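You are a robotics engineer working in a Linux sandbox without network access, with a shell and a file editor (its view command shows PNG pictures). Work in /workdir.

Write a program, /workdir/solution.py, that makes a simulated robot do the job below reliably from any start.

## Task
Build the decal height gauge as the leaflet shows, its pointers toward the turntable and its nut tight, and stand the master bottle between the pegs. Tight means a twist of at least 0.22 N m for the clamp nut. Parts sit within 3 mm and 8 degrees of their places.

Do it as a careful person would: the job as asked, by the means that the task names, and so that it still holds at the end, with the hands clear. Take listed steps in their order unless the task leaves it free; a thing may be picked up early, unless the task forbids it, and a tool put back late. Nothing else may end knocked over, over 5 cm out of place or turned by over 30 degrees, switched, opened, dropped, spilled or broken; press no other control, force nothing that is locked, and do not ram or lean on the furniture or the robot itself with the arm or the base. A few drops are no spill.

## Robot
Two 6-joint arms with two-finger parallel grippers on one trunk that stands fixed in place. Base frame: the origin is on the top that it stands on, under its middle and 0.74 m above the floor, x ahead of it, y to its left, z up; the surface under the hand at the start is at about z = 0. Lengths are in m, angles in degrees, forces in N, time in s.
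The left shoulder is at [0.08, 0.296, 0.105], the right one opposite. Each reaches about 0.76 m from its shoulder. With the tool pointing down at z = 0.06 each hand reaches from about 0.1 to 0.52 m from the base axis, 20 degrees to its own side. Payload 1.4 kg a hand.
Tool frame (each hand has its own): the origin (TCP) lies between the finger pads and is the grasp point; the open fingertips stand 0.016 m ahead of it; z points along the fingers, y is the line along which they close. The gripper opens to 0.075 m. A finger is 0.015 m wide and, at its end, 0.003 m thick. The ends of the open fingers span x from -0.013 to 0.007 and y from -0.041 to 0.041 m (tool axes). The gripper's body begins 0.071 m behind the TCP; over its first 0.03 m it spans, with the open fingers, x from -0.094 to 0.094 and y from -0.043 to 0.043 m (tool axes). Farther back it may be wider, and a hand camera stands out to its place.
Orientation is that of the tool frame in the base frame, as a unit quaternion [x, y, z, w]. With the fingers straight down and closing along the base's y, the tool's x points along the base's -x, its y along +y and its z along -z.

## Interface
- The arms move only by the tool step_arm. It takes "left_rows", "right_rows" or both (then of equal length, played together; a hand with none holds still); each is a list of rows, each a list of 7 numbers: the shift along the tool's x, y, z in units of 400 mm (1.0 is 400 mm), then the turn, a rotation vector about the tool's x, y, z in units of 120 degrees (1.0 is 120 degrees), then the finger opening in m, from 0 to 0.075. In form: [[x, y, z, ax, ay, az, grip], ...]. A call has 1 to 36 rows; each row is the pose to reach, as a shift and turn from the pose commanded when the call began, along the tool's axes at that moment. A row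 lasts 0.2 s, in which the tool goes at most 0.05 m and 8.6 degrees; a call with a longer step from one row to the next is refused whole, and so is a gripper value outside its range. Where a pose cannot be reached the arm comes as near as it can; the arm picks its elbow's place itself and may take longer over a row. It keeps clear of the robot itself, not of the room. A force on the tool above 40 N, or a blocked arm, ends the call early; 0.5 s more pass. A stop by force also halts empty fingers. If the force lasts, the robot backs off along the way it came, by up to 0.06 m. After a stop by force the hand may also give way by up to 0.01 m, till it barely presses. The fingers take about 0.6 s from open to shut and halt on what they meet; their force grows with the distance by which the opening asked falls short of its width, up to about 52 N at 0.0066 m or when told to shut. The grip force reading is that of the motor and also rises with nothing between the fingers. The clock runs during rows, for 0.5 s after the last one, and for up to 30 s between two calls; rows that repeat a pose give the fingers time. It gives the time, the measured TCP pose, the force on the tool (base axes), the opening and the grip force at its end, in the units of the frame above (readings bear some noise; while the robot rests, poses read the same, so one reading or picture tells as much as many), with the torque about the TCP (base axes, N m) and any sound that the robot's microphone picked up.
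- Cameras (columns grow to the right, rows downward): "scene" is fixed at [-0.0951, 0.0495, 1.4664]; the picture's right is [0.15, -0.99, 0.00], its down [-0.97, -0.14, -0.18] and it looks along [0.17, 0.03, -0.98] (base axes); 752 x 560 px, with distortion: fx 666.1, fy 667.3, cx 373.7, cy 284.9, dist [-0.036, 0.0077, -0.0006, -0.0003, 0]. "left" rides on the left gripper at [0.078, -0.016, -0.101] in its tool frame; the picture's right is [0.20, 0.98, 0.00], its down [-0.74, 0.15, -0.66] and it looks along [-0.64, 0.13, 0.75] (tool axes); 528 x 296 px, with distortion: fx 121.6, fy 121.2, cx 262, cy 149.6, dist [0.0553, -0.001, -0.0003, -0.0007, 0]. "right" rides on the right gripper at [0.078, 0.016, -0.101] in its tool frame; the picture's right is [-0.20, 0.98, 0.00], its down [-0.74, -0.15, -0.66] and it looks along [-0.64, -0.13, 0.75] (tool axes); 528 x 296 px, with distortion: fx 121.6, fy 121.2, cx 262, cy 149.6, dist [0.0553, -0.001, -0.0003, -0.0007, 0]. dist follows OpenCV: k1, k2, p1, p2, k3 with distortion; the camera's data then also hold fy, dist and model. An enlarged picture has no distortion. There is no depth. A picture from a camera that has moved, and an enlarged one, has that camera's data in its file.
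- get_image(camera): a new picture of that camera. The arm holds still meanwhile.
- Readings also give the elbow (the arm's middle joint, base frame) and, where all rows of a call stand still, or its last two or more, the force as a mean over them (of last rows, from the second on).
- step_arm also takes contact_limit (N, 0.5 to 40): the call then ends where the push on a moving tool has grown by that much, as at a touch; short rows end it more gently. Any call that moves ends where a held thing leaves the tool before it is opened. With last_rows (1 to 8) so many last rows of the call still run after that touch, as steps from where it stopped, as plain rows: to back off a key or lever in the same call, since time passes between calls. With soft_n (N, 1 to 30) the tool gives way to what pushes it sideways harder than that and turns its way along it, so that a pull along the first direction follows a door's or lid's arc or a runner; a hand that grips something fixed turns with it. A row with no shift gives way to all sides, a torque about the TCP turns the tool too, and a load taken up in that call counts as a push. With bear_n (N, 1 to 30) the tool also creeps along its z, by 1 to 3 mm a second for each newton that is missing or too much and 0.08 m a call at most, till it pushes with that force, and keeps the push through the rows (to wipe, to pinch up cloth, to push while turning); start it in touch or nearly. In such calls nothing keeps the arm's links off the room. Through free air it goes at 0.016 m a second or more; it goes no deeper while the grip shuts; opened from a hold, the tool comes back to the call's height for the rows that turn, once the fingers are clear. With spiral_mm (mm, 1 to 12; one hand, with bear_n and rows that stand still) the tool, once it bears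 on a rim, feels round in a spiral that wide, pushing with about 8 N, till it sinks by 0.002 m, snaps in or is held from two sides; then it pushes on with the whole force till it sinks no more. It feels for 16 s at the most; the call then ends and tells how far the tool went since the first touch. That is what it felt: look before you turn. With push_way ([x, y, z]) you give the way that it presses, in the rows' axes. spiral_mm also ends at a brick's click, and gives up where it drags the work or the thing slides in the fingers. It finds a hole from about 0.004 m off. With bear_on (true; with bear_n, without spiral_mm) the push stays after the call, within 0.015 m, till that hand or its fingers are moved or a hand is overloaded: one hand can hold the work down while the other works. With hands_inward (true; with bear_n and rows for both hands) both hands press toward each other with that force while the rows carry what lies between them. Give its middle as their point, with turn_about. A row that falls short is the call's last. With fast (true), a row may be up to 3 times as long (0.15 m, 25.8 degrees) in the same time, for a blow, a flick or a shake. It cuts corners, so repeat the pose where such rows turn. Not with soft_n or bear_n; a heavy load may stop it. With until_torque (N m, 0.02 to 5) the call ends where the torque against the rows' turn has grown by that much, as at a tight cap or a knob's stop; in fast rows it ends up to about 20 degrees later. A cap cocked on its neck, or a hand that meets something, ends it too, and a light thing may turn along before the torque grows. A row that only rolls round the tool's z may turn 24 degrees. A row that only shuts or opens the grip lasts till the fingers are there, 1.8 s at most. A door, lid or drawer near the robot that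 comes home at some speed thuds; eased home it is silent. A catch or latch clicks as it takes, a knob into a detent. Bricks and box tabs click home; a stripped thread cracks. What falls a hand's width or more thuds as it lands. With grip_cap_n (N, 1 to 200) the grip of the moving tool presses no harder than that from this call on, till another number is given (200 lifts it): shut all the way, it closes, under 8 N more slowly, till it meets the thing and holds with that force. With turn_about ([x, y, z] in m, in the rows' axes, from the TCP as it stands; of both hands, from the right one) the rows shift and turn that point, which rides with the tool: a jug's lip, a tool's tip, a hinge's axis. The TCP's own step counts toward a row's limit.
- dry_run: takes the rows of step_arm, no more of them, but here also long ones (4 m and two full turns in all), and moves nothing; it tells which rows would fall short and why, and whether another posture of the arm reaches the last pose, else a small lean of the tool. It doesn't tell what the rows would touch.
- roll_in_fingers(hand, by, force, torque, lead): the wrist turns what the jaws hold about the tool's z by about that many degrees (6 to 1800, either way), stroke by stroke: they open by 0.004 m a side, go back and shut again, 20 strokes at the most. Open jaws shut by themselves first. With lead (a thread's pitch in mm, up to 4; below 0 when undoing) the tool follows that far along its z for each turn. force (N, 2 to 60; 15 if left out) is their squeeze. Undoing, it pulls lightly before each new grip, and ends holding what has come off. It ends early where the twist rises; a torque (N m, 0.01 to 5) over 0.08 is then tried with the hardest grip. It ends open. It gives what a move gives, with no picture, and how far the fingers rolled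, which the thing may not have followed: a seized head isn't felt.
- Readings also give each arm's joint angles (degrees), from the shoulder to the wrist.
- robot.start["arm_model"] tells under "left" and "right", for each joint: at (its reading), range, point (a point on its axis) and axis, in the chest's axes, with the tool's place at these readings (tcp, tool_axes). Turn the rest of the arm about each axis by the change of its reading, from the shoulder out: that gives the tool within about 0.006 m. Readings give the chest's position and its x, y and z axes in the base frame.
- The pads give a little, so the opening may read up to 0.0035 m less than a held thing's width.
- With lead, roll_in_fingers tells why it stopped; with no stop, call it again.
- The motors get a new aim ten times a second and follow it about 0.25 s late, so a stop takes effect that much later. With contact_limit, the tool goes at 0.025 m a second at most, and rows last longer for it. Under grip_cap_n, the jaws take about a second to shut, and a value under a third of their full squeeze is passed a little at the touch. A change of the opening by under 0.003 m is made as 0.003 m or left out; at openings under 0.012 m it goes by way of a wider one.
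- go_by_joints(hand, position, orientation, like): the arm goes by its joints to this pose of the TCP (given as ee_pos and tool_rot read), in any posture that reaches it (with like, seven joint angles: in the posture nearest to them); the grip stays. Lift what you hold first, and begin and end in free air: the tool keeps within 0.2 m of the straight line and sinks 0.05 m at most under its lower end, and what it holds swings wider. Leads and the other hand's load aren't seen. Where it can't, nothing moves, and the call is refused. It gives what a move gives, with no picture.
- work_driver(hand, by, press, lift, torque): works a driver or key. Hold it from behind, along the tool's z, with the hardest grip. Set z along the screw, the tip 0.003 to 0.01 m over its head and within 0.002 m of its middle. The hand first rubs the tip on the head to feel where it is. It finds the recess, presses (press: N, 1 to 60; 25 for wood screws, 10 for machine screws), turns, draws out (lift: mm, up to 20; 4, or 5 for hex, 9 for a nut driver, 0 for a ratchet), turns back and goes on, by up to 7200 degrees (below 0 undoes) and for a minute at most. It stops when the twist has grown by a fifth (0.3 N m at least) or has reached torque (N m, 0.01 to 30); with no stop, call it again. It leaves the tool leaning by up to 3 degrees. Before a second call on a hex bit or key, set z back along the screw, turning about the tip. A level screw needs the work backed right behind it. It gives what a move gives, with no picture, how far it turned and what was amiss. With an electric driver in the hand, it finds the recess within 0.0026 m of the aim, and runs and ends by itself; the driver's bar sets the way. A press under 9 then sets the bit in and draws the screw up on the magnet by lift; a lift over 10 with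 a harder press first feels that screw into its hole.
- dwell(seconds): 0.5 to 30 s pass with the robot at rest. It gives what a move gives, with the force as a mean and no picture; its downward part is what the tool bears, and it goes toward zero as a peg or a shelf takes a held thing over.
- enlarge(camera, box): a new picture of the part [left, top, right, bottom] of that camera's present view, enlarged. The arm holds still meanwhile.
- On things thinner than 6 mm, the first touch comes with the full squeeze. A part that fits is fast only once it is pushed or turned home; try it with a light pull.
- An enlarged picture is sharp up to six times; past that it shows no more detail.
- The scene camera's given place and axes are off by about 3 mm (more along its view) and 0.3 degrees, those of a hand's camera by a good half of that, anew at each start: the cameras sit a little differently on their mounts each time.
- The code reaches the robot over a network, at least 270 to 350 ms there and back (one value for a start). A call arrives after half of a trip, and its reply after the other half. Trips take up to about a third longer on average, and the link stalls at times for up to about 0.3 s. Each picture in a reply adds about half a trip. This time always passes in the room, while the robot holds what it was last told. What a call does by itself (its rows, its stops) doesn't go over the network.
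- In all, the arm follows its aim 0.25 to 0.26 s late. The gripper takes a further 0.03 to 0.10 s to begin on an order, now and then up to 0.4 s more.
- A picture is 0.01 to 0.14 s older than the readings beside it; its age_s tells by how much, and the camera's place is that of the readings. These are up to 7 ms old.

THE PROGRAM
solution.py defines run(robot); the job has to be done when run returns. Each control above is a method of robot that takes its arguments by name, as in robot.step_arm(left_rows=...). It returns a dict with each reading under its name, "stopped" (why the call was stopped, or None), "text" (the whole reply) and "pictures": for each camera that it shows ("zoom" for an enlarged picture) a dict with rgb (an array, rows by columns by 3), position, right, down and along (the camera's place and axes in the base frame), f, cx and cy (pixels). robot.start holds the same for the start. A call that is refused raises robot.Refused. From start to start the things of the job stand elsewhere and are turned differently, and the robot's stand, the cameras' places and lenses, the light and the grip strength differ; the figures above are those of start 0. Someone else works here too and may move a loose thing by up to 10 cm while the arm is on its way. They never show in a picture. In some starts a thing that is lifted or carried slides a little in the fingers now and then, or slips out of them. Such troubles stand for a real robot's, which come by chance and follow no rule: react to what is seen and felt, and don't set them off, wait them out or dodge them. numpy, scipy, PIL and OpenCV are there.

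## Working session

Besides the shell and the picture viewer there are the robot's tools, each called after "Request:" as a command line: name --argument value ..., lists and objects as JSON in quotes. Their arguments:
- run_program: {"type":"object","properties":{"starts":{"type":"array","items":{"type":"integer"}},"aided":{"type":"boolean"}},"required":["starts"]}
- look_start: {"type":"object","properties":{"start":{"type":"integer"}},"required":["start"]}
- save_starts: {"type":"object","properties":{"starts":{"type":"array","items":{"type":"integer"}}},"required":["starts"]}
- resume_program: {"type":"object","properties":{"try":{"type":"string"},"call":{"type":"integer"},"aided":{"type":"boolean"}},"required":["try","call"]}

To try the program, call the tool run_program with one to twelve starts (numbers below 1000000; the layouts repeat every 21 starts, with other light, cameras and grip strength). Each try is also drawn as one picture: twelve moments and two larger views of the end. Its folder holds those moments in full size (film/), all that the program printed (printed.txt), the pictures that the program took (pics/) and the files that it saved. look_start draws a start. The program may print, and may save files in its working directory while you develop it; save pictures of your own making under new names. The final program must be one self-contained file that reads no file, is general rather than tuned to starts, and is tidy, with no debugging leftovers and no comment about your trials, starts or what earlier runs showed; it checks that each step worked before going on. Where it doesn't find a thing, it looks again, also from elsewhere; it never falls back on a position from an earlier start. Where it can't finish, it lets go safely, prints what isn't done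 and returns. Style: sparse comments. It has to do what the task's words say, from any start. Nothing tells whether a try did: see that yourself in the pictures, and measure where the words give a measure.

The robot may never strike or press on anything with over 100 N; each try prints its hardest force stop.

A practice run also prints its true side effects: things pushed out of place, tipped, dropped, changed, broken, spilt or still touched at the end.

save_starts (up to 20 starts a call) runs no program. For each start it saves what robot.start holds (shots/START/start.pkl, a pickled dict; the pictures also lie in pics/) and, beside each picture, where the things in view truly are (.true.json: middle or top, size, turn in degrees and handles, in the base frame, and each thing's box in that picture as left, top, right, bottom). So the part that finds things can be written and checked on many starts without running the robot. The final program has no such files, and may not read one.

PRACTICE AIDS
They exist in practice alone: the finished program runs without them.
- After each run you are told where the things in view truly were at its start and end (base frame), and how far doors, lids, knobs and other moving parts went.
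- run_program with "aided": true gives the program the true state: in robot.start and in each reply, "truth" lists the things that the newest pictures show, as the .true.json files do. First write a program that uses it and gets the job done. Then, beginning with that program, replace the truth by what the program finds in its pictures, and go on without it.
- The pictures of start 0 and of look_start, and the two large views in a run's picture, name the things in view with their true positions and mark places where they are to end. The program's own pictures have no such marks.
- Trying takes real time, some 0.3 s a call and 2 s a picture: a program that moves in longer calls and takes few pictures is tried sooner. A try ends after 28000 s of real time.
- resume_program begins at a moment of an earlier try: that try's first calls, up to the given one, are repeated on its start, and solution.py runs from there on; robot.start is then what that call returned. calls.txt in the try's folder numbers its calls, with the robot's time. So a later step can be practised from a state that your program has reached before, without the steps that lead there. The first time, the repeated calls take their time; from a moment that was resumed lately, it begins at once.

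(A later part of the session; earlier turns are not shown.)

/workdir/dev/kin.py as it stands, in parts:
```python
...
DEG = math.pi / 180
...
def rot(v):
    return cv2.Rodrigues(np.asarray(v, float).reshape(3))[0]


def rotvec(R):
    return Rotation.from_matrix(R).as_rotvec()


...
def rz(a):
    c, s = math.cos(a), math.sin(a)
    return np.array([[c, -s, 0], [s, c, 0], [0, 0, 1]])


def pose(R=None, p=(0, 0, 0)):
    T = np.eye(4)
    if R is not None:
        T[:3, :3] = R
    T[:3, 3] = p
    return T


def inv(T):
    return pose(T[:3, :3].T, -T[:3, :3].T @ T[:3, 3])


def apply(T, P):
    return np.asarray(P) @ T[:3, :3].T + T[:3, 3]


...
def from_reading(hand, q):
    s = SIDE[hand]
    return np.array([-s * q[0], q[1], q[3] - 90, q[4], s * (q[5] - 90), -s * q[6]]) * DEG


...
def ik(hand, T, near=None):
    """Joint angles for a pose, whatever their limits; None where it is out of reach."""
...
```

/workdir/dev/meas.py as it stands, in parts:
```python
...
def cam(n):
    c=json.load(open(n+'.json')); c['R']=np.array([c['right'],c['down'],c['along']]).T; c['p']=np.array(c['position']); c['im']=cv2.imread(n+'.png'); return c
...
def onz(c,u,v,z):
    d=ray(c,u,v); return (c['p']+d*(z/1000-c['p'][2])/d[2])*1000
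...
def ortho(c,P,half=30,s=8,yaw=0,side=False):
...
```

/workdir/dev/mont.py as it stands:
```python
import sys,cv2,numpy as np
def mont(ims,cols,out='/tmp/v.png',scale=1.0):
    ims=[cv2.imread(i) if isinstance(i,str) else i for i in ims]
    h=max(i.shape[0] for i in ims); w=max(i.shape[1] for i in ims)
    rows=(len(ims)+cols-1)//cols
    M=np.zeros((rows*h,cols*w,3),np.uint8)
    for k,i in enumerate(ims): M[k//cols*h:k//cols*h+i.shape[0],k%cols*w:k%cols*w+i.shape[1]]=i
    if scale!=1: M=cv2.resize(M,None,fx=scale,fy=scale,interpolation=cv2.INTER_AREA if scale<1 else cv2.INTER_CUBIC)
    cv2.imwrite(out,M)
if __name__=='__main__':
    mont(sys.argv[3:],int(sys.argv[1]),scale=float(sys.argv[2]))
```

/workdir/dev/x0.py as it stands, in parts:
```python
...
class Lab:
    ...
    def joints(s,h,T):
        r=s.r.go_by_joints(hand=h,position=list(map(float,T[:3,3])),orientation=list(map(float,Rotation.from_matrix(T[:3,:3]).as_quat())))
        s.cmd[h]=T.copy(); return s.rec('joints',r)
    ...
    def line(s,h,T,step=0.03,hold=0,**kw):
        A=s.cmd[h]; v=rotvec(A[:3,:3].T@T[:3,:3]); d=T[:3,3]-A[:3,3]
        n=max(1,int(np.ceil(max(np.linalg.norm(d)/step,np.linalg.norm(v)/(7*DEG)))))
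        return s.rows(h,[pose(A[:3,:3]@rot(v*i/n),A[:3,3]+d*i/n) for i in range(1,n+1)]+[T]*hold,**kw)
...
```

Request:
run_program --starts '[0,21]'

```text
start 0: the program ran to its end; ended at 234 s after 165 calls; force stops 0; side effects: none; picture: runs/006_start0/film.png
truly, at the start (base frame, m): bronze bush middle [0.125, 0.001, 0.011], turned -69.0 degrees; thrust bearing middle [0.291, 0.355, 0.006], turned -179.0 degrees; turntable cross middle [0.193, 0.535, 0.007], turned -11.0 degrees; centring peg middle [0.38, 0.553, 0.017], turned -90.0 degrees; centring peg middle [0.38, 0.508, 0.017], turned -90.0 degrees; centring peg middle [0.38, 0.463, 0.017], turned -90.0 degrees; centring peg middle [0.385, 0.382, 0.014], turned 50.0 degrees; square column middle [0.446, 0.103, 0.103], turned -75.0 degrees; yellow spacer middle [0.14, 0.136, 0.008], turned -124.0 degrees; yellow pointer middle [0.29, -0.053, 0.006], turned -169.0 degrees; green spacer middle [0.415, 0.219, 0.014], turned -153.0 degrees; green pointer middle [0.397, -0.197, 0.006], turned -147.0 degrees; orange spacer middle [0.031, -0.16, 0.023], turned 29.0 degrees; orange pointer middle [0.284, 0.026, 0.006], turned -168.0 degrees; purple spacer middle [0.473, -0.038, 0.01], turned 8.0 degrees; purple pointer middle [0.404, -0.103, 0.006], turned -180.0 degrees
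truly, at the end (base frame, m): bronze bush middle [0.125, 0.001, 0.011], turned -69.0 degrees; thrust bearing middle [0.291, 0.355, 0.006], turned -179.0 degrees; turntable cross middle [0.193, 0.535, 0.007], turned -11.0 degrees; centring peg middle [0.38, 0.553, 0.017], turned -90.0 degrees; centring peg middle [0.38, 0.508, 0.017], turned -90.0 degrees; centring peg middle [0.38, 0.463, 0.017], turned -90.0 degrees; centring peg middle [0.385, 0.382, 0.014], turned 50.0 degrees; square column middle [0.446, 0.103, 0.103], turned -75.0 degrees; yellow spacer middle [0.14, 0.136, 0.008], turned -124.0 degrees; yellow pointer middle [0.29, -0.053, 0.006], turned -169.0 degrees; green spacer middle [0.415, 0.219, 0.014], turned -153.0 degrees; green pointer middle [0.397, -0.197, 0.006], turned -147.0 degrees; orange spacer middle [0.031, -0.16, 0.023], turned 29.0 degrees; orange pointer middle [0.284, 0.026, 0.006], turned -168.0 degrees; purple spacer middle [0.473, -0.038, 0.01], turned 8.0 degrees; purple pointer middle [0.404, -0.103, 0.006], turned -180.0 degrees

start 21: the program ran to its end; ended at 236 s after 165 calls; force stops 0; side effects: none; picture: runs/006_start21/film.png
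truly, at the start (base frame, m): bronze bush middle [0.125, 0.001, 0.011], turned -69.0 degrees; thrust bearing middle [0.291, 0.355, 0.006], turned -179.0 degrees; turntable cross middle [0.193, 0.535, 0.007], turned -11.0 degrees; centring peg middle [0.38, 0.553, 0.017], turned -90.0 degrees; centring peg middle [0.38, 0.508, 0.017], turned -90.0 degrees; centring peg middle [0.38, 0.463, 0.017], turned -90.0 degrees; centring peg middle [0.385, 0.382, 0.014], turned 50.0 degrees; square column middle [0.446, 0.103, 0.103], turned -75.0 degrees; yellow spacer middle [0.14, 0.136, 0.008], turned -124.0 degrees; yellow pointer middle [0.29, -0.053, 0.006], turned -169.0 degrees; green spacer middle [0.415, 0.219, 0.014], turned -153.0 degrees; green pointer middle [0.397, -0.197, 0.006], turned -147.0 degrees; orange spacer middle [0.031, -0.16, 0.023], turned 29.0 degrees; orange pointer middle [0.284, 0.026, 0.006], turned -168.0 degrees; purple spacer middle [0.473, -0.038, 0.01], turned 8.0 degrees; purple pointer middle [0.404, -0.103, 0.006], turned -180.0 degrees
truly, at the end (base frame, m): bronze bush middle [0.125, 0.001, 0.011], turned -69.0 degrees; thrust bearing middle [0.291, 0.355, 0.006], turned -179.0 degrees; turntable cross middle [0.193, 0.535, 0.007], turned -11.0 degrees; centring peg middle [0.38, 0.553, 0.017], turned -90.0 degrees; centring peg middle [0.38, 0.508, 0.017], turned -90.0 degrees; centring peg middle [0.38, 0.463, 0.017], turned -90.0 degrees; centring peg middle [0.385, 0.382, 0.014], turned 50.0 degrees; square column middle [0.446, 0.103, 0.103], turned -75.0 degrees; yellow spacer middle [0.14, 0.136, 0.008], turned -124.0 degrees; yellow pointer middle [0.29, -0.053, 0.006], turned -169.0 degrees; green spacer middle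 [0.415, 0.219, 0.014], turned -153.0 degrees; green pointer middle [0.397, -0.197, 0.006], turned -147.0 degrees; orange spacer middle [0.031, -0.16, 0.023], turned 29.0 degrees; orange pointer middle [0.284, 0.026, 0.006], turned -168.0 degrees; purple spacer middle [0.473, -0.038, 0.01], turned 8.0 degrees; purple pointer middle [0.404, -0.103, 0.006], turned -180.0 degrees
```

```bash
cd /workdir; cat > /tmp/a.py <<'EOF'
import sys,pickle; sys.path.insert(0,'dev')
from kin import *
from mont import mont
np.set_printoptions(precision=2,suppress=True,linewidth=170)
import matplotlib
EOF
python3 /tmp/a.py; cat > /tmp/a.py <<'EOF'
import sys,pickle; sys.path.insert(0,'dev')
from kin import *
from mont import mont
np.set_printoptions(precision=2,suppress=True,linewidth=170)
ims=[]
for run in ['006_start0','006_start21']:
    log=pickle.load(open(f'runs/{run}/log.pkl','rb'))
    h='left'; C=[];Q=[];F=[]
    for e in log:
        if e['kind']=='img':
            if 'zoom' in e['r']['pictures']: ims.append(e['r']['pictures']['zoom']['rgb'][...,::-1])
            continue
        s=e['state']; T=pose(Rotation.from_quat(s[h+'_tool_rot']).as_matrix(), s[h+'_ee_pos'])
        Q.append(ik(h,T)/DEG); C.append(ik(h,e['cmd'][h])/DEG); F.append(from_reading(h,s[h+'_joint angles'])/DEG)
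    C,Q,F=map(np.array,(C,Q,F))
    print('ik-reading',(Q-F).mean(0),(Q-F).std(0))
    d=C[1:38]-C[:37]; e=(C-Q)[1:38]
    for j in range(6):
        print(j,'big: up',e[d[:,j]>3,j].mean().round(2),e[d[:,j]>3,j].std().round(2),'down',e[d[:,j]<-3,j].mean().round(2),e[d[:,j]<-3,j].std().round(2))
    W=640;P=np.full((2*260,3*420,3),255,np.uint8) if run=='006_start0' else P
    for j in range(6):
        x=(C[38:]-Q[37:-1])[:,j]; y=(Q[38:]-Q[37:-1])[:,j]
        ox,oy=j%3*420+210,j//3*260+130
        cv2.line(P,(ox-200,oy),(ox+200,oy),(180,180,180)); cv2.line(P,(ox-120,oy+120),(ox+120,oy-120),(180,180,180))
        for k in range(-3,4): cv2.line(P,(ox+60*k,oy-4),(ox+60*k,oy+4),(0,0,0))
        for i,(a,b) in enumerate(zip(x,y)):
            if abs(a)<3.3 and abs(b)<2.1: cv2.circle(P,(int(ox+a*60),int(oy-b*60)),2,(0,0,255) if run=='006_start0' else (255,0,0),-1 if i%2 else 1)
cv2.imwrite('/tmp/p.png',P)
mont(ims[:6]+ims[36:42],3,scale=0.75)
EOF
python3 /tmp/a.py
```

```text
ik-reading [ 0.   -0.01 -0.   -0.    0.01 -0.  ] [0.05 0.05 0.05 0.06 0.06 0.06]
0 big: up 0.19 0.24 down -0.26 0.19
1 big: up 0.71 0.26 down -0.58 0.21
2 big: up 0.8 0.16 down -0.97 0.24
3 big: up 0.74 0.18 down -0.87 0.14
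4 big: up 0.69 0.25 down -0.76 0.22
5 big: up 1.12 0.48 down -0.99 0.29
ik-reading [-0.   -0.01  0.   -0.    0.   -0.01] [0.05 0.05 0.06 0.06 0.06 0.07]
0 big: up 0.2 0.15 down -0.33 0.14
1 big: up 0.66 0.18 down -0.6 0.2
2 big: up 0.76 0.21 down -1.0 0.23
3 big: up 0.73 0.18 down -0.74 0.19
4 big: up 0.78 0.19 down -0.8 0.27
5 big: up 1.09 0.49 down -1.07 0.2Traceback (most recent call last):
  File "/tmp/a.py", line 5, in <module>
    import matplotlib
ModuleNotFoundError: No module named 'matplotlib'
```

View /tmp/p.png

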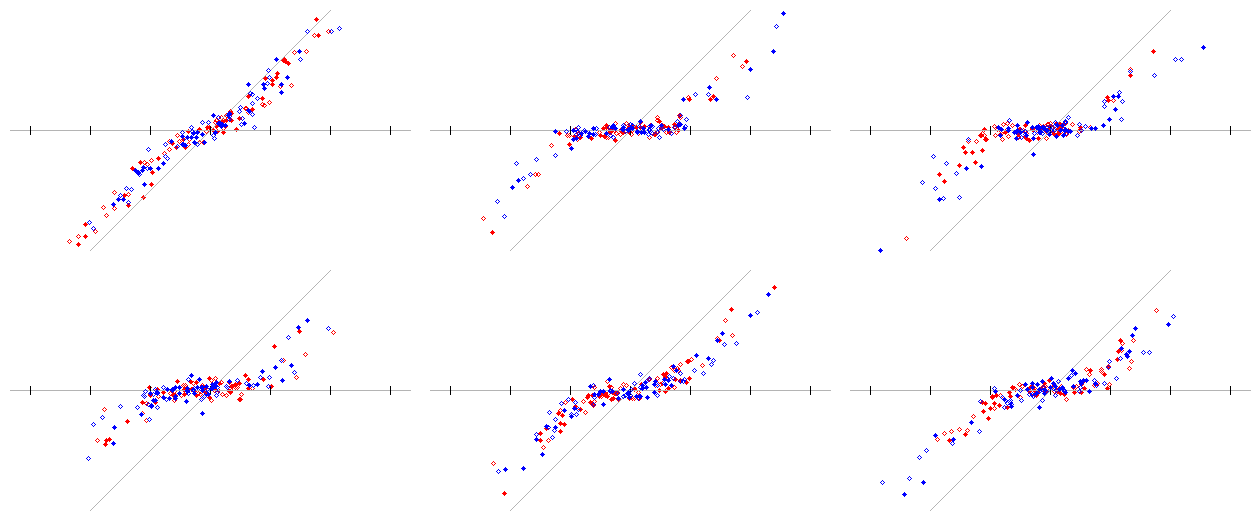

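View /tmp/v.png

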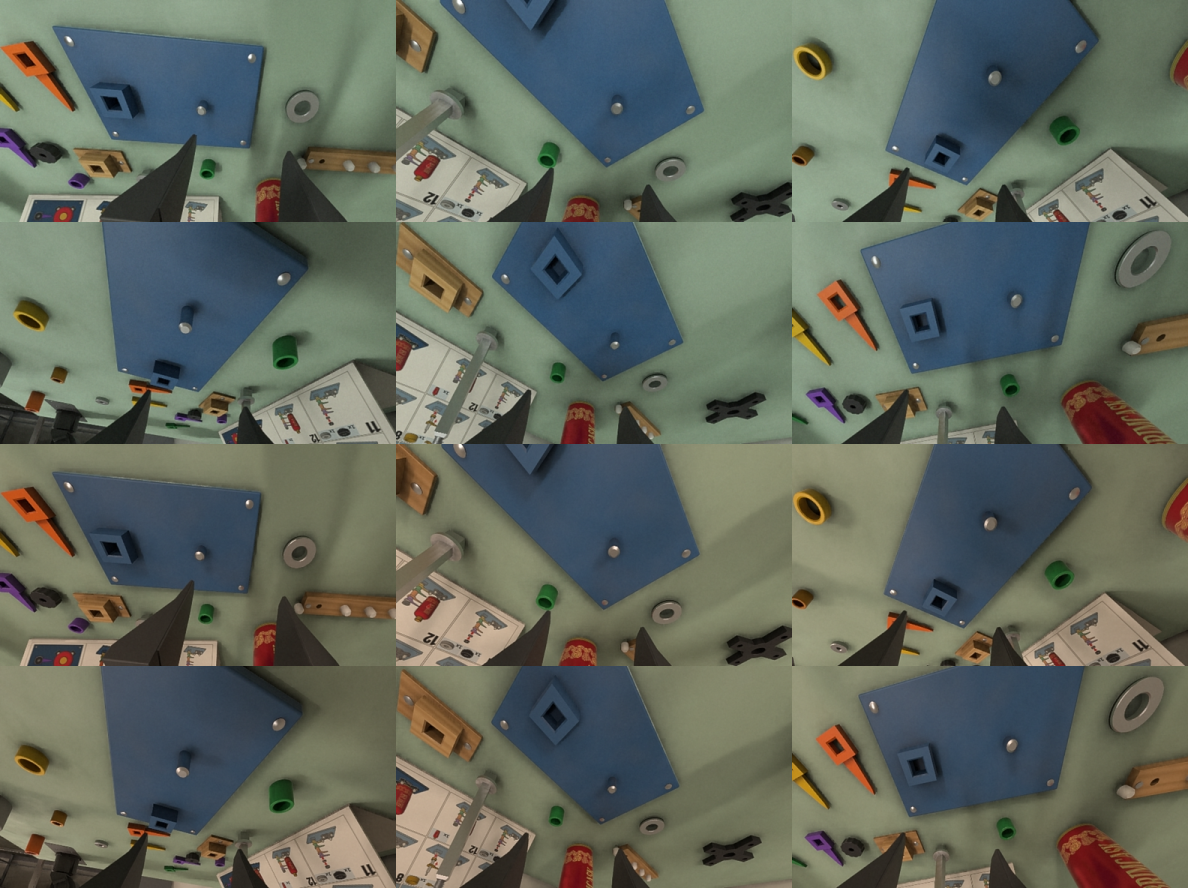

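```bash
cd /workdir; cat > dev/mesh.py <<'EOF'
from kin import *
# ---
# Shapes of the parts. Dimensions are given in mm; each part's origin is on its axis, at its foot.


def lathe(profile, n=32, at=(0, 0)):
    """Faces swept by a (radius, height) outline that runs outward, upward, then inward."""
    angles = (np.arange(n + 1) + 0.5) * 2 * math.pi / n
    grow = 1 / math.cos(math.pi / n) if n == 4 else 1.0
    ring = np.stack([np.cos(angles), np.sin(angles)], 1) * grow
    faces = []
    for (r0, z0), (r1, z1) in zip(profile, profile[1:]):
        for u, v in zip(ring, ring[1:]):
            quad = [(*(u * r0), z0), (*(u * r1), z1), (*(v * r1), z1), (*(v * r0), z0)]
            if r0 == 0:
                quad = quad[:3]
            elif r1 == 0:
                quad = quad[:2] + quad[3:]
            faces.append(np.array(quad[::-1]) + [*at, 0])
    return faces


def tube(outer, inner, z0, z1, cut_out=0.0, cut_in=0.0, n=32):
    profile = [(inner + cut_in, z0), (outer - cut_out, z0), (outer, z0 + cut_out), (outer, z1 - cut_out),
               (outer - cut_out, z1), (inner + cut_in, z1), (inner, z1 - cut_in), (inner, z0 + cut_in),
               (inner + cut_in, z0)]
    return lathe([p for p, q in zip(profile, [None] + profile) if p != q], n)


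def prism(outline, z0, z1):
    low = [(x, y, z0) for x, y in outline]
    high = [(x, y, z1) for x, y in outline]
    walls = [[low[i - 1], low[i], high[i], high[i - 1]] for i in range(len(outline))]
    return [np.array(f, float) for f in walls + [high, low[::-1]]]


def block(x0, x1, y0, y1, z0, z1):
    return prism([(x0, y0), (x1, y0), (x1, y1), (x0, y1)], z0, z1)


def moved(faces, turn=0.0, shift=(0, 0, 0)):
    return [f @ rz(turn).T + shift for f in faces]


class Shape:
    """Faces that hide what lies behind them, and the edges that may show in a picture."""

    def __init__(self, *solids, marks=()):
        triangles, edges = [], []
        for k, faces in enumerate(solids + tuple(marks)):
            shared = {}
            for f in faces:
                normal = np.cross(f, np.roll(f, -1, 0)).sum(0)
                normal /= np.linalg.norm(normal)
                if k < len(solids):
                    triangles += [f[[0, i, i + 1]] for i in range(1, len(f) - 1)]
                corners = [tuple(p) for p in np.round(f, 3) + 0.0]
                for a, b in zip(corners, corners[1:] + corners[:1]):
                    shared.setdefault((min(a, b), max(a, b)), []).append(normal)
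            edges += [[a, b, n[0], n[-1]] for (a, b), n in shared.items() if len(n) == 2 and n[0] @ n[1] < 0.9999]
        edges = np.array(edges)
        self.triangles = np.array(triangles) / 1000
        self.a, self.b = edges[:, 0] / 1000, edges[:, 1] / 1000
        self.n0, self.n1 = edges[:, 2], edges[:, 3]
        self.bend = np.arccos(np.clip((self.n0 * self.n1).sum(1), -1, 1))
        points = self.triangles.reshape(-1, 3)
        self.low, self.high = points.min(0), points.max(0)
        self.middle = (self.low + self.high) / 2
        self.radius = np.linalg.norm(points - self.middle, axis=1).max()
EOF
cat > dev/shapes.py <<'EOF'
from mesh import *
# ---
D = dict(plate_x=110, plate_y=69, plate_z=8, screw_x=98, screw_y=58, spindle_x=41, socket_x=-67.5, spindle_r=6, spindle_z=29, spindle_c=2,
         socket_r=18, socket_z=26, socket_in=8.3, socket_c=1.4,
         bush_r=10, bush_in=6.4, bush_co=0.8, bush_ci=0.8, bear_r=22, bear_in=10.4, bear_co=0.5, bear_ci=1,
         cross_l=46.5, cross_w=10, cross_r=22, cross_in=10.4, cross_c=1, hole_x=37.5, hole_r=4.3, hole_c=0.6,
         peg_r=7, peg_c=3, peg_ch=4, peg_s=4, peg_z=9, peg_sc=1,
         tenon=8, tenon_c=1.5, collar0=18, collar1=24, shaft=6.5, shaft_z=177, shaft_top=181, stud=4, stud_c=1,
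         sp_in=9.7, sp_co=0.5, sp_ci=1, head_x=15, head_y=14, head_in=6.8, head_c=1.3, blade_w=8, blade_l=64, blade_z=5, blade_k=58, blade_kw=2,
         wash_in=4.5, wash_co=0.5, wash_ci=1, nut_r=17.5, nut_z=20, boss_r=11, boss_z=6.5, nut_in=4,
         hold_x=40, hold_y=25, hold_z=5, hold_r=20, hold_top=25, rack_x=95, rack_y=20, rack_z=12,
         b0=29, b1=31, b2=36, b3=36.5, b4=33, b5=24, bz=176, cap_r=15, cap_z=205)


def make_shapes(d):
    from types import SimpleNamespace
    d = SimpleNamespace(**d)
    S = {}
    dome = [(0, 0), (4.2, 0), (4.2, 0.3), (0, 0.31)]
    S['plate'] = Shape(
        block(-d.plate_x, d.plate_x, -d.plate_y, d.plate_y, 0, d.plate_z),
        lathe([(0, 0), (d.spindle_r, 0), (d.spindle_r, d.spindle_z - d.spindle_c), (d.spindle_r - d.spindle_c, d.spindle_z), (0, d.spindle_z)], 24, (d.spindle_x, 0)),
        moved(tube(d.socket_r, d.socket_in, -2, d.socket_z, 0, d.socket_c, 4), 0, (d.socket_x, 0, 0)),
        marks=[moved(lathe(dome, 16), 0, (x * d.screw_x, y * d.screw_y, d.plate_z)) for x in (-1, 1) for y in (-1, 1)])
    S['bush'] = Shape(tube(d.bush_r, d.bush_in, 0, 22, d.bush_co, d.bush_ci))
    S['bearing'] = Shape(tube(d.bear_r, d.bear_in, 0, 11, d.bear_co, d.bear_ci))
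    hole = lathe([(d.hole_r + 1.5, 14), (d.hole_r + d.hole_c, 14.01), (d.hole_r, 14 - d.hole_c), (d.hole_r, 12)], 16, (d.hole_x, 0))
    S['cross'] = Shape(tube(d.cross_r, d.cross_in, 0, 14, 0, d.cross_c),
                       *[moved(block(15, d.cross_l, -d.cross_w, d.cross_w, 0, 14), k * math.pi / 2) for k in range(4)],
                       marks=[moved(hole, k * math.pi / 2) for k in range(4)])
    S['peg'] = Shape(lathe([(0, 0), (d.peg_s - d.peg_sc, 0), (d.peg_s, d.peg_sc), (d.peg_s, d.peg_z), (d.peg_r, d.peg_z), (d.peg_r, 27 - d.peg_ch), (d.peg_r - d.peg_c, 27), (0, 27)], 24))
    S['column'] = Shape(
        lathe([(0, 0), (d.tenon - d.tenon_c, 0), (d.tenon, d.tenon_c), (d.tenon, d.collar0 + 1)], 4),
        lathe([(0, d.collar0), (15, d.collar0), (15, d.collar1), (0, d.collar1)]),
        lathe([(d.shaft, d.collar1 - 1), (d.shaft, d.shaft_z), (d.stud, d.shaft_top), (0, d.shaft_top)], 4),
        lathe([(d.stud, d.shaft_top - 1), (d.stud, 206 - d.stud_c), (d.stud - d.stud_c, 206), (0, 206)], 24))
    for c, h in (('yellow', 16), ('green', 28), ('orange', 46), ('purple', 20)):
        S[c + ' spacer'] = Shape(tube(13, d.sp_in, 0, h, d.sp_co, d.sp_ci))
    head = [np.where(np.abs(f[:, :2]).max(1, keepdims=True) > 14.9, f * [d.head_x / 15, d.head_y / 15, 1], f) for f in tube(15, d.head_in, 0, 12, 0, d.head_c, 4)]
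    S['pointer'] = Shape(head, prism([(13, -d.blade_w), (d.blade_k, -d.blade_kw), (d.blade_l, 0), (d.blade_k, d.blade_kw), (13, d.blade_w)], d.blade_z, 12))
    S['washer'] = Shape(tube(15, d.wash_in, 0, 9, d.wash_co, d.wash_ci))
    S['nut'] = Shape(lathe([(d.nut_in, 0), (d.boss_r, 0), (d.boss_r, d.boss_z), (d.nut_r, d.boss_z), (d.nut_r, d.nut_z), (d.nut_in, d.nut_z), (d.nut_in, 0)]))
    S['holder'] = Shape(block(-d.hold_x, d.hold_x, -d.hold_y, d.hold_y, 0, d.hold_z), tube(d.hold_r, d.socket_in, -2, d.hold_top, 0, d.socket_c, 4))
    S['rack'] = Shape(block(-d.rack_x, d.rack_x, -d.rack_y, d.rack_y, 0, d.rack_z))
    S['bottle'] = Shape(lathe([(0, 0), (d.b0, 0), (d.b1, 40), (d.b2, 120), (d.b3, 150), (d.b4, 164), (d.b5, 172), (d.cap_r, d.bz), (d.cap_r, d.cap_z), (0, d.cap_z)]))
    return S
EOF
cat > dev/vis.py <<'EOF'
from mesh import *
# ---
# Pictures, and fitting shapes to the edges in them.


class View:
    """An undistorted picture with its lens; the pose is that of the camera in the base frame."""

    def __init__(self, picture, camera_pose):
        self.pose = camera_pose
        self.f = float(picture['f'])
        self.centre = np.array([picture['cx'], picture['cy']], float) - PIXEL_SHIFT
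        self.rgb = picture['rgb']
        self.size = np.array(self.rgb.shape[1::-1])
        self.cache = {}

    def pixels(self, X):
        return X[..., :2] / np.maximum(X[..., 2:], 1e-3) * self.f + self.centre

    def project(self, P):
        return self.pixels(apply(inv(self.pose), P))

    def rays(self, uv):
        uv = np.asarray(uv, float)
        return np.concatenate([(uv - self.centre) / self.f, np.ones(uv.shape[:-1] + (1,))], -1) @ self.pose[:3, :3].T

    def on_level(self, uv, z):
        d = self.rays(uv)
        return self.pose[:3, 3] + d * (z - self.pose[2, 3]) / np.minimum(d[..., 2:], -1e-6)

    def inside(self, uv, margin=2):
        return ((uv > margin) & (uv < self.size - 1 - margin)).all(-1)

    def slopes(self, blur):
        """Colour gradients, on a scale that evens out light and shade."""
        if blur not in self.cache:
            image = np.log(cv2.GaussianBlur(self.rgb.astype(np.float32), (0, 0), blur) + 30)
            self.cache[blur] = [cv2.Sobel(image, cv2.CV_32F, *d, ksize=3, scale=blur / 8) for d in ((1, 0), (0, 1))]
        return self.cache[blur]


PIXEL_SHIFT = 0.0


def sample(image, uv):
    uv = np.asarray(uv, np.float32)
    shape = uv.shape[:-1]
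    uv = uv.reshape(shape[0], -1, 2)
    return cv2.remap(image, uv, None, cv2.INTER_LINEAR, borderMode=cv2.BORDER_REPLICATE).reshape(shape + (-1,))


def hidden(X, shape, T, slack=0.0006):
    """Which of the points (camera frame) lie behind the shape at pose T (camera frame)."""
    out = np.zeros(len(X), bool)
    middle = apply(T, shape.middle)
    depth = np.linalg.norm(X, axis=1)
    along = X @ middle / depth
    near = np.flatnonzero((middle @ middle - along ** 2 < shape.radius ** 2) & (along - shape.radius < depth))
    if not len(near):
        return out
    V = apply(T, shape.triangles)
    sides = np.cross(V, np.roll(V, -1, 1))
    normal = sides.sum(1)
    offset = (normal * V[:, 0]).sum(1)
    front = offset < 0
    sides, normal, offset = sides[front], normal[front], offset[front]
    P = X[near] * (1 - slack / depth[near, None])
    hit = P @ normal.T < offset
    for k in range(3):
        hit &= P @ sides[:, k].T <= 0
    out[near] = hit.any(1)
    return out


def edge_points(view, shape, T, others=(), spacing=3.0, most=400):
    """Points on the shape's visible edges, their directions (both in its frame) and their weights."""
    eye = inv(T)[:3, 3]
    f0, f1 = ((eye - shape.a) * shape.n0).sum(1) > 0, ((eye - shape.a) * shape.n1).sum(1) > 0
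    A, B = apply(T, shape.a), apply(T, shape.b)
    outline = f0 != f1
    keep = np.flatnonzero((outline | (f0 & (shape.bend > 0.5))) & (np.minimum(A[:, 2], B[:, 2]) > 0.01))
    length = np.minimum(np.linalg.norm(view.pixels(A[keep]) - view.pixels(B[keep]), axis=1), 1500)
    ends = np.cumsum(length)
    if not len(keep) or ends[-1] < 3 * spacing:
        return np.zeros((0, 3)), np.zeros((0, 3)), np.zeros(0)
    s = np.arange(spacing / 2, ends[-1], spacing)
    i = np.searchsorted(ends, s)
    e = keep[i]
    direction = shape.b[e] - shape.a[e]
    P = shape.b[e] - direction * ((ends[i] - s) / length[i])[:, None]
    weight = np.where(outline[e], 1.0, np.where(shape.bend[e] > 1.2, 0.7, 0.4))
    X = apply(T, P)
    ok = np.flatnonzero(view.inside(view.pixels(X)))
    ok = ok[::max(1, len(ok) // (2 * most) + 1)]
    for other, To in [(shape, T), *others]:
        ok = ok[~hidden(X[ok], other, To)]
    return P[ok], direction[ok] / np.linalg.norm(direction[ok], axis=1, keepdims=True), weight[ok]


def edge_normals(view, T, P, direction):
    uv = view.pixels(apply(T, P))
    t = view.pixels(apply(T, P + 1e-4 * direction)) - uv
    return uv, np.stack([t[:, 1], -t[:, 0]], 1) / (np.linalg.norm(t, axis=1, keepdims=True) + 1e-12)


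def edge_strength(view, uv, normal, blur):
    """How clearly an edge with that normal shows at each place, from 0 to 1."""
    gx, gy = (sample(g, uv) for g in view.slopes(blur))
    nx, ny = normal[..., :1], normal[..., 1:]
    across = np.sqrt(((gx * nx + gy * ny) ** 2).sum(-1))
    along = np.sqrt(((gx * ny - gy * nx) ** 2).sum(-1))
    return np.maximum(across - along, 0)


def find_edges(view, uv, normal, reach, blur):
    """For each point the offset along its normal to the likeliest edge, and how clear that edge is."""
    step = max(0.5, blur / 2)
    n = int(reach / step) + 2
    t = np.arange(-n, n + 1) * step
    g = edge_strength(view, uv[:, None] + t[:, None] * normal[:, None], normal[:, None], blur)
    mid, before, after = g[:, 1:-1], g[:, :-2], g[:, 2:]
    clear = mid ** 2 / (mid ** 2 + 0.03 ** 2) * ((mid >= before) & (mid > after))
    best = (clear * np.exp(-0.5 * (t[1:-1] / (0.6 * reach)) ** 2)).argmax(1)
    k = np.arange(len(uv)), best
    bend = np.minimum(before[k] - 2 * mid[k] + after[k], -1e-9)
    return t[1:-1][best] + step * np.clip(0.5 * (before[k] - after[k]) / bend, -1, 1), clear[k]


def fit_edges(items, sigma, reaches, x0=None):
    """Gauss-Newton fit of parameters with zero-mean priors of these sigmas.

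    Each item is (view, shape, function from parameters to the shape's pose in the camera frame, others).
    Gives the parameters, their covariance and, for each item, the share of its edges found and their number.
    """
    sigma = np.asarray(sigma, float)
    x = np.zeros(len(sigma)) if x0 is None else np.array(x0, float)
    steps = np.diag(sigma * 1e-3)
    points = None
    for k, reach in enumerate(reaches):
        if k % 3 == 0:
            points = [edge_points(view, shape, place(x), others) for view, shape, place, others in items]
        blur = 0.8 if reach < 3.5 else 1.5 if reach < 8 else 2.5
        rows, scores = [], []
        for (view, shape, place, others), (P, direction, weight) in zip(items, points):
            if len(P) < 5:
                scores.append((0.0, 0))
                continue
            uv, normal = edge_normals(view, place(x), P, direction)
            offset, clear = find_edges(view, uv, normal, reach, blur)
            J = np.stack([((view.pixels(apply(place(x + d), P)) - uv) * normal).sum(1) * 1e3 for d in steps], 1)
            rows.append((J, offset, clear * weight * min(1.0, 60 / len(P))))
            scores.append((float((weight * clear * (np.abs(offset) < 1.2)).sum() / weight.sum()), len(P)))
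        if not rows:
            return x, np.diag(sigma ** 2), scores
        J, offset, weight = (np.concatenate(part) for part in zip(*rows))
        change = np.zeros(len(x))
        for scale in (0.5 * reach, 0.35 * reach, 0.25 * reach):
            w = weight / (1 + ((offset - J @ change) / scale) ** 2) ** 2 / (0.4 * reach) ** 2
            H = J.T @ (J * w[:, None]) + np.eye(len(x))
            change = np.linalg.solve(H, J.T @ (w * offset) - x / sigma)
        x = x + change * sigma
    return x, np.linalg.inv(H) * np.outer(sigma, sigma), scores


def shift_scores(view, uv, normal, weight, reach, blur):
    """The mean edge strength under the points for every shift of them by up to reach pixels."""
    key = ('turns', blur)
    if key not in view.cache:
        gx, gy = view.slopes(blur)
        xx, xy, yy = (gx * gx).sum(2), (gx * gy).sum(2), (gy * gy).sum(2)
        maps = []
        for a in np.arange(12) * math.pi / 12:
            c, s = math.cos(a), math.sin(a)
            across = np.maximum(c * c * xx + 2 * c * s * xy + s * s * yy, 0)
            g = np.maximum(np.sqrt(across) - 1.5 * np.sqrt(np.maximum(xx + yy - across, 0)), 0)
            maps.append(g / (g + 0.05))
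        view.cache[key] = maps
    maps = view.cache[key]
    total = np.zeros((2 * reach + 1, 2 * reach + 1), np.float32)
    bins = np.round(np.arctan2(normal[:, 1], normal[:, 0]) / (math.pi / 12)).astype(int) % 12
    for (u, v), b, w in zip(np.round(uv).astype(int).tolist(), bins.tolist(), weight.tolist()):
        u0, v0 = max(u - reach, 0), max(v - reach, 0)
        patch = maps[b][v0:max(v + reach + 1, 0), u0:max(u + reach + 1, 0)]
        total[v0 - v + reach:v0 - v + reach + patch.shape[0], u0 - u + reach:u0 - u + reach + patch.shape[1]] += w * patch
    return total / weight.sum()


def twist(x):
    return pose(rot(x[3:6]), x[:3])
EOF
cat > dev/dbg.py <<'EOF'
import sys,pickle
sys.path.insert(0,'/workdir/dev')
from vis import *
from shapes import *
from mont import mont
np.set_printoptions(precision=2,suppress=True,linewidth=170)
def campose(c):
    U,_,Vt=np.linalg.svd(np.array([c['right'],c['down'],c['along']]).T); return pose(U@Vt,c['position'])
def draw(view,items,s=2,crop=None):
    im=cv2.resize(view.rgb[...,::-1],None,fx=s,fy=s,interpolation=cv2.INTER_CUBIC)
    for shape,T,others in items:
        P,d,w=edge_points(view,shape,T,others,most=2000)
        for p in view.pixels(apply(T,P)): cv2.circle(im,tuple(np.round(((p+0.5)*s-0.5)*16).astype(int).tolist()),8,(0,255,255),-1,cv2.LINE_AA,4)
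    return im
def readT(s,h): return pose(Rotation.from_quat(s[h+'_tool_rot']).as_matrix(), s[h+'_ee_pos'])
EOF
cat > /tmp/a.py <<'EOF'
import sys; sys.path.insert(0,'dev')
from dbg import *
S=make_shapes(D)
things=[('plate',pose(rz(math.pi/2),[0.295,0.223,0])),('bearing',pose(None,[.291,.355,0])),('green spacer',pose(None,[.415,.219,0])),('yellow spacer',pose(None,[.14,.136,0])),('pointer',pose(rz(12*DEG),[.284-.017*.978,.026-.017*.208,0])),('column',pose(rz(-75*DEG),[.446,.103,0])),('holder',pose(rz(math.pi/2),[.42,.035,0]))]
log=pickle.load(open(f'runs/006_start0/log.pkl','rb'))
ims=[]
for e in [e for e in log if e['kind']=='img' and 'zoom' in e['r']['pictures']][:4]:
    c=e['r']['pictures']['zoom']; v=View(c,campose(c))
    ims.append(draw(v,[(S[n],inv(v.pose)@T,()) for n,T in things],1))
mont(ims,2)
EOF
python3 /tmp/a.py
```

```text
(no output)
```

View /tmp/v.png

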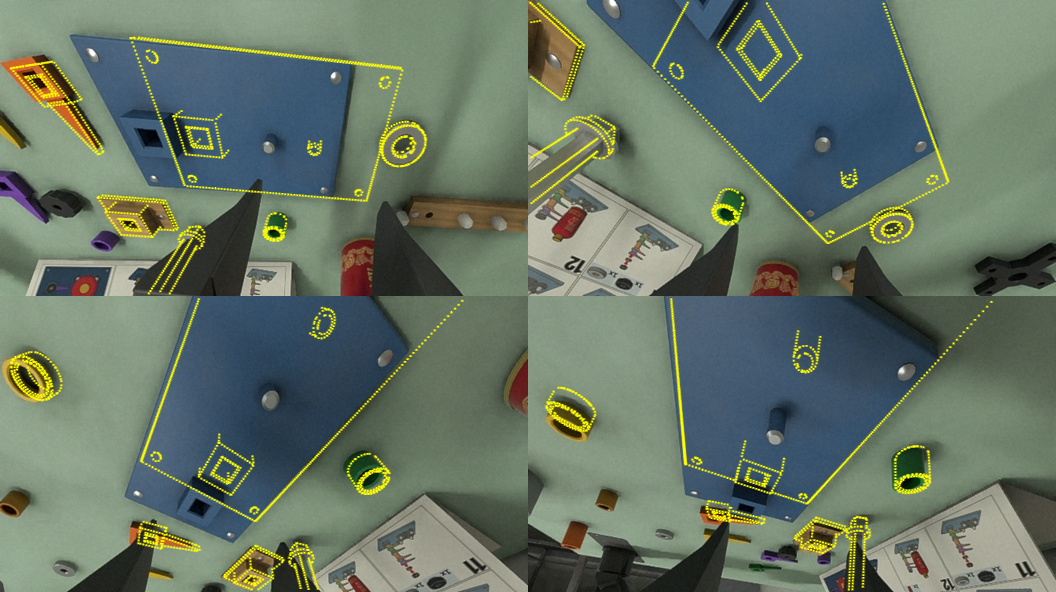

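```bash
cd /workdir; cat > dev/bundle.py <<'EOF'
from dbg import *
import copy
def dshape(S0,S1,P):
    """displacement of edge points P of shape S0 under S1"""
    d=S0.b-S0.a; L2=(d*d).sum(1)
    t=np.clip(((P[:,None]-S0.a)*d).sum(2)/L2,0,1); e=np.linalg.norm(S0.a+t[...,None]*d-P[:,None],axis=2).argmin(1)
    t=t[np.arange(len(P)),e][:,None]; a,b=S1.a[e],S1.b[e]
    fl=(np.linalg.norm(a-S0.a[e],axis=1)>np.linalg.norm(b-S0.a[e],axis=1))[:,None]
    a,b=np.where(fl,b,a),np.where(fl,a,b)
    return a+t*(b-a)-P
def bundle(views,things,D,keys,reaches,maker=make_shapes,cam_sig=(0.01,0.03),occl=None,minpx=12):
    # things: list of [name,T,sigma6]
    v0=[v.pose.copy() for v in views]; nv,nt,nk=len(views),len(things),len(keys); T0=[t[1].copy() for t in things]
    x=np.zeros(6*nv+6*nt+nk)
    sig=np.concatenate([np.tile([cam_sig[0]]*3+[cam_sig[1]]*3,nv)]+[np.array(t[2])+1e-9 for t in things]+[np.full(nk,1.0)])
    D0=dict(D)
    for reach in reaches:
        S=maker(D); Sk=[maker({**D,k:D[k]+0.02}) for k in keys]
        H=np.diag(1/sig**2); g=-x/sig**2; blur=0.8 if reach<3.5 else 1.5 if reach<8 else 2.5; sc=np.zeros((nt,2))
        for i,v in enumerate(views):
            C=inv(v.pose); placed=[(S[t[0]],C@t[1]) for t in things]
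            for j,t in enumerate(things):
                sh,T=placed[j]
                if getattr(v,'only',None) and j not in v.only: continue
                m=apply(T,sh.middle)
                if m[2]<0.02 or sh.radius/m[2]*v.f<minpx: continue
                P,d,w=edge_points(v,sh,T,placed[:j]+placed[j+1:]+(occl(i) if occl else []))
                if len(P)<5: continue
                uv,n=edge_normals(v,T,P,d); off,cl=find_edges(v,uv,n,reach,blur)
                X=apply(T,P); z=X[:,2]
                G=v.f*np.stack([n[:,0]/z,n[:,1]/z,-(n*X[:,:2]).sum(1)/z**2],1)
                Go=G@T[:3,:3]
                cols=[-G,-np.cross(X,G),Go,np.cross(P,Go)]; idx=list(range(6*i,6*i+6))+list(range(6*nv+6*j,6*nv+6*j+6))
                for k in range(nk):
                    s1=Sk[k][t[0]]
                    if s1.a.shape==sh.a.shape and not (np.array_equal(s1.a,sh.a) and np.array_equal(s1.b,sh.b)):
                        cols.append((dshape(sh,s1,P)*Go).sum(1)[:,None]/0.02); idx.append(6*nv+6*nt+k)
                J=np.hstack(cols); W=w*cl/(1+(off/(0.4*reach))**2)**2/(0.4*reach)**2
                H[np.ix_(idx,idx)]+=J.T@(J*W[:,None]); g[idx]+=J.T@(W*off)
                sc[j]+=(w*cl*(abs(off)<1.2)).sum(),w.sum()
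        dx=np.linalg.solve(H,g)*1.3; x+=dx
        for i,v in enumerate(views): v.pose=v.pose@twist(dx[6*i:6*i+6])
        for j,t in enumerate(things): t[1]=t[1]@twist(dx[6*nv+6*j:6*nv+6*j+6])
        for k,key in enumerate(keys): D[key]+=dx[6*nv+6*nt+k]
    sd=np.sqrt(np.diag(np.linalg.inv(H)))
    print(' '.join(f'{k}={D[k]:.2f}({sd[6*nv+6*nt+i]:.2f})' for i,k in enumerate(keys)))
    print(' '.join(f'{t[0]}:{s[0]/(s[1]+1e-9):.2f}' for t,s in zip(things,sc)))
    return sd
def flat(s,y=0.02): return [s,s,0,0,0,y]
EOF
cat > /tmp/a.py <<'EOF'
import sys; sys.path.insert(0,'dev')
from bundle import *
out={}
for run in ['006_start0','006_start21']:
    things=[['plate',pose(rz(math.pi/2),[0.295,0.183,0]),flat(0.01)],['bearing',pose(None,[.291,.355,0]),flat(.0003)],['green spacer',pose(None,[.415,.219,0]),flat(.0003)],['yellow spacer',pose(None,[.14,.136,0]),flat(.0003)],['pointer',pose(rz(12*DEG),[.284-.017*.978,.026-.017*.208,0]),flat(.002)],['column',pose(rz(-75*DEG),[.446,.103,0]),flat(.0003)],['holder',pose(rz(math.pi/2),[.42,.035,0]),flat(.005)],['bush',pose(None,[.125,.001,0]),flat(.0003)],['cross',pose(rz(-11*DEG),[.193,.535,0]),flat(.0003)],['purple spacer',pose(None,[.473,-.038,0]),flat(.0003)],['rack',pose(rz(math.pi/2),[.38,.4855,0]),flat(.001)]]
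    log=pickle.load(open(f'runs/{run}/log.pkl','rb'))
    es=[e for e in log if e['kind']=='img' and 'zoom' in e['r']['pictures']]
    views=[View(e['r']['pictures']['zoom'],campose(e['r']['pictures']['zoom'])) for e in es]
    nom=[v.pose.copy() for v in views]
    bundle(views,things,D,[],[14,14,10,10,7,7,5,5],minpx=5)
    bundle(views,things,D,'plate_x plate_y plate_z screw_x screw_y spindle_x socket_x spindle_z socket_r socket_z hold_x hold_y hold_r hold_top rack_x rack_y head_x head_y blade_l'.split(),[4,3,3,2,2,2,2],minpx=5)
    print(things[0][1][:3,3]*1000,things[4][1][:3,3]*1000,things[6][1][:3,3]*1000)
    out[run]=[(e['state'],e['cmd'],n,v.pose) for e,n,v in zip(es,nom,views)]
    for n,v in list(zip(nom,views))[:6]:
        d=inv(n)@v.pose; print((v.pose[:3,3]-n[:3,3])*1000,n[:3,:3]@rotvec(d[:3,:3])/DEG)
pickle.dump(out,open('/tmp/true.pkl','wb'))
S=make_shapes(D)
mont([draw(v,[(S[n],inv(v.pose)@T,()) for n,T,_ in things],1) for v in views[:4]],2)
EOF
time python3 /tmp/a.py
```

```text
plate:0.70 bearing:0.52 green spacer:0.47 yellow spacer:0.44 pointer:0.48 column:0.37 holder:0.66 bush:0.50 cross:0.23 purple spacer:0.38 rack:0.59
plate_x=110.40(0.06) plate_y=69.86(0.04) plate_z=9.20(0.07) screw_x=99.29(0.08) screw_y=58.77(0.06) spindle_x=40.21(0.06) socket_x=-68.35(0.05) spindle_z=30.96(0.13) socket_r=18.22(0.02) socket_z=29.89(0.09) hold_x=40.12(0.06) hold_y=24.89(0.05) hold_r=20.23(0.04) hold_top=25.46(0.06) rack_x=95.27(0.27) rack_y=20.64(0.05) head_x=14.66(0.06) head_y=14.67(0.08) blade_l=63.38(0.35)
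plate:0.78 bearing:0.58 green spacer:0.67 yellow spacer:0.53 pointer:0.57 column:0.51 holder:0.75 bush:0.63 cross:0.28 purple spacer:0.60 rack:0.64
[295.68 180.33   0.  ] [260.    22.26  -0.  ] [419.78  30.13  -0.  ]
[-6.2   0.31 -1.98] [ 0.47 -1.53 -0.83]
[-4.38 -3.42 -2.12] [ 0.41 -1.37 -0.46]
[-2.88  1.06 -2.41] [ 0.22 -1.88 -0.22]
[-0.68 -2.02 -0.31] [ 1.15 -1.13 -0.25]
[-5.17 -6.3  -2.6 ] [ 0.31 -1.54 -0.27]
[-6.21 -4.84 -3.41] [ 0.91 -1.85 -0.43]

plate:0.69 bearing:0.56 green spacer:0.46 yellow spacer:0.32 pointer:0.51 column:0.40 holder:0.62 bush:0.35 cross:0.24 purple spacer:0.44 rack:0.45
plate_x=110.59(0.06) plate_y=70.23(0.04) plate_z=9.75(0.07) screw_x=99.59(0.08) screw_y=59.10(0.07) spindle_x=39.91(0.07) socket_x=-68.60(0.05) spindle_z=32.41(0.14) socket_r=18.17(0.02) socket_z=31.03(0.08) hold_x=39.79(0.05) hold_y=24.93(0.05) hold_r=20.18(0.04) hold_top=25.44(0.06) rack_x=95.96(0.27) rack_y=20.68(0.07) head_x=14.67(0.06) head_y=14.68(0.07) blade_l=62.98(0.24)
plate:0.73 bearing:0.57 green spacer:0.66 yellow spacer:0.42 pointer:0.59 column:0.50 holder:0.71 bush:0.53 cross:0.27 purple spacer:0.57 rack:0.47
[295.12 180.1    0.  ] [259.98  20.9   -0.  ] [420.09  29.76  -0.  ]
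[-10.14   2.33  -2.52] [ 0.08 -1.96 -0.36]
[-8.71 -3.46  2.63] [ 0.79 -1.31 -0.2 ]
[-5.67  2.44  2.79] [ 0.56 -2.28  0.1 ]
[-4.03  0.41  2.44] [ 1.06 -2.01 -0.22]
[-9.57 -6.93  0.47] [ 0.77 -1.59 -0.05]
[-9.87 -0.7   1.13] [ 0.85 -2.16 -0.45]
real	2m7.313s
user	2m2.536s
sys	0m4.963s
```

View /tmp/v.png

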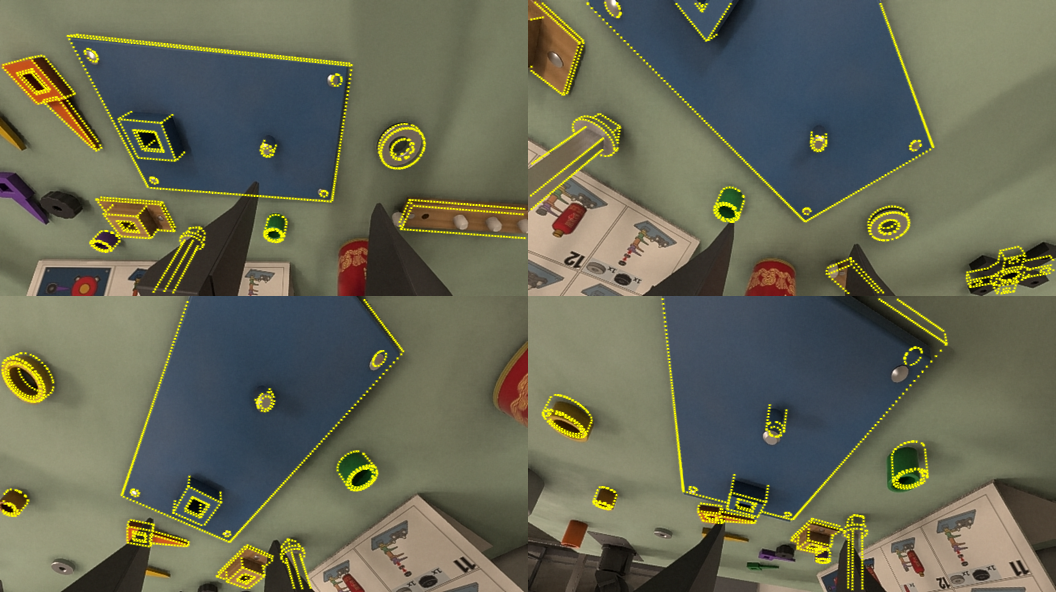

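```bash
cd /workdir; cat > /tmp/a.py <<'EOF'
import sys; sys.path.insert(0,'dev')
from meas import *
from mont import mont
p='runs/005_start11/pics/'
q='runs/005_start9/pics/'
c=cam(p+'011_zoom'); X=onz(c,385,233,14); print(X)
c2=cam(q+'009_zoom'); print([onz(c2,u,v-561,14) for u,v in [(260,810),(201,968),(219,798),(273,769),(159,961),(185,1012)]])
a=[ortho(cam(p+'005_zoom'),[122.6,-369.7,15],20,12,side=True),
 ortho(cam(p+'006_zoom'),[122.6,-369.7,190],20,12,side=True),
 ortho(cam(p+'008_zoom'),[412,-412,10],20,12,side=True),
 ortho(cam(q+'011_zoom'),list(onz(cam(q+'011_zoom'),452,1327-1122,20)),20,12),
 ortho(c,list(X),60,4,yaw=-40),
 ortho(cam(p+'009_zoom'),[229.8,-272.9,15],20,12,side=True)]
mont(a,3)
EOF
python3 /tmp/a.py
```

```text
[ 153.3 -120.6   14. ]
[array([121.6, 617.9,  14. ]), array([ 61.9, 609.3,  14. ]), array([119.7, 633.5,  14. ]), array([137., 621.,  14.]), array([ 58.2, 624.1,  14. ]), array([ 45.6, 606.8,  14. ])]
```

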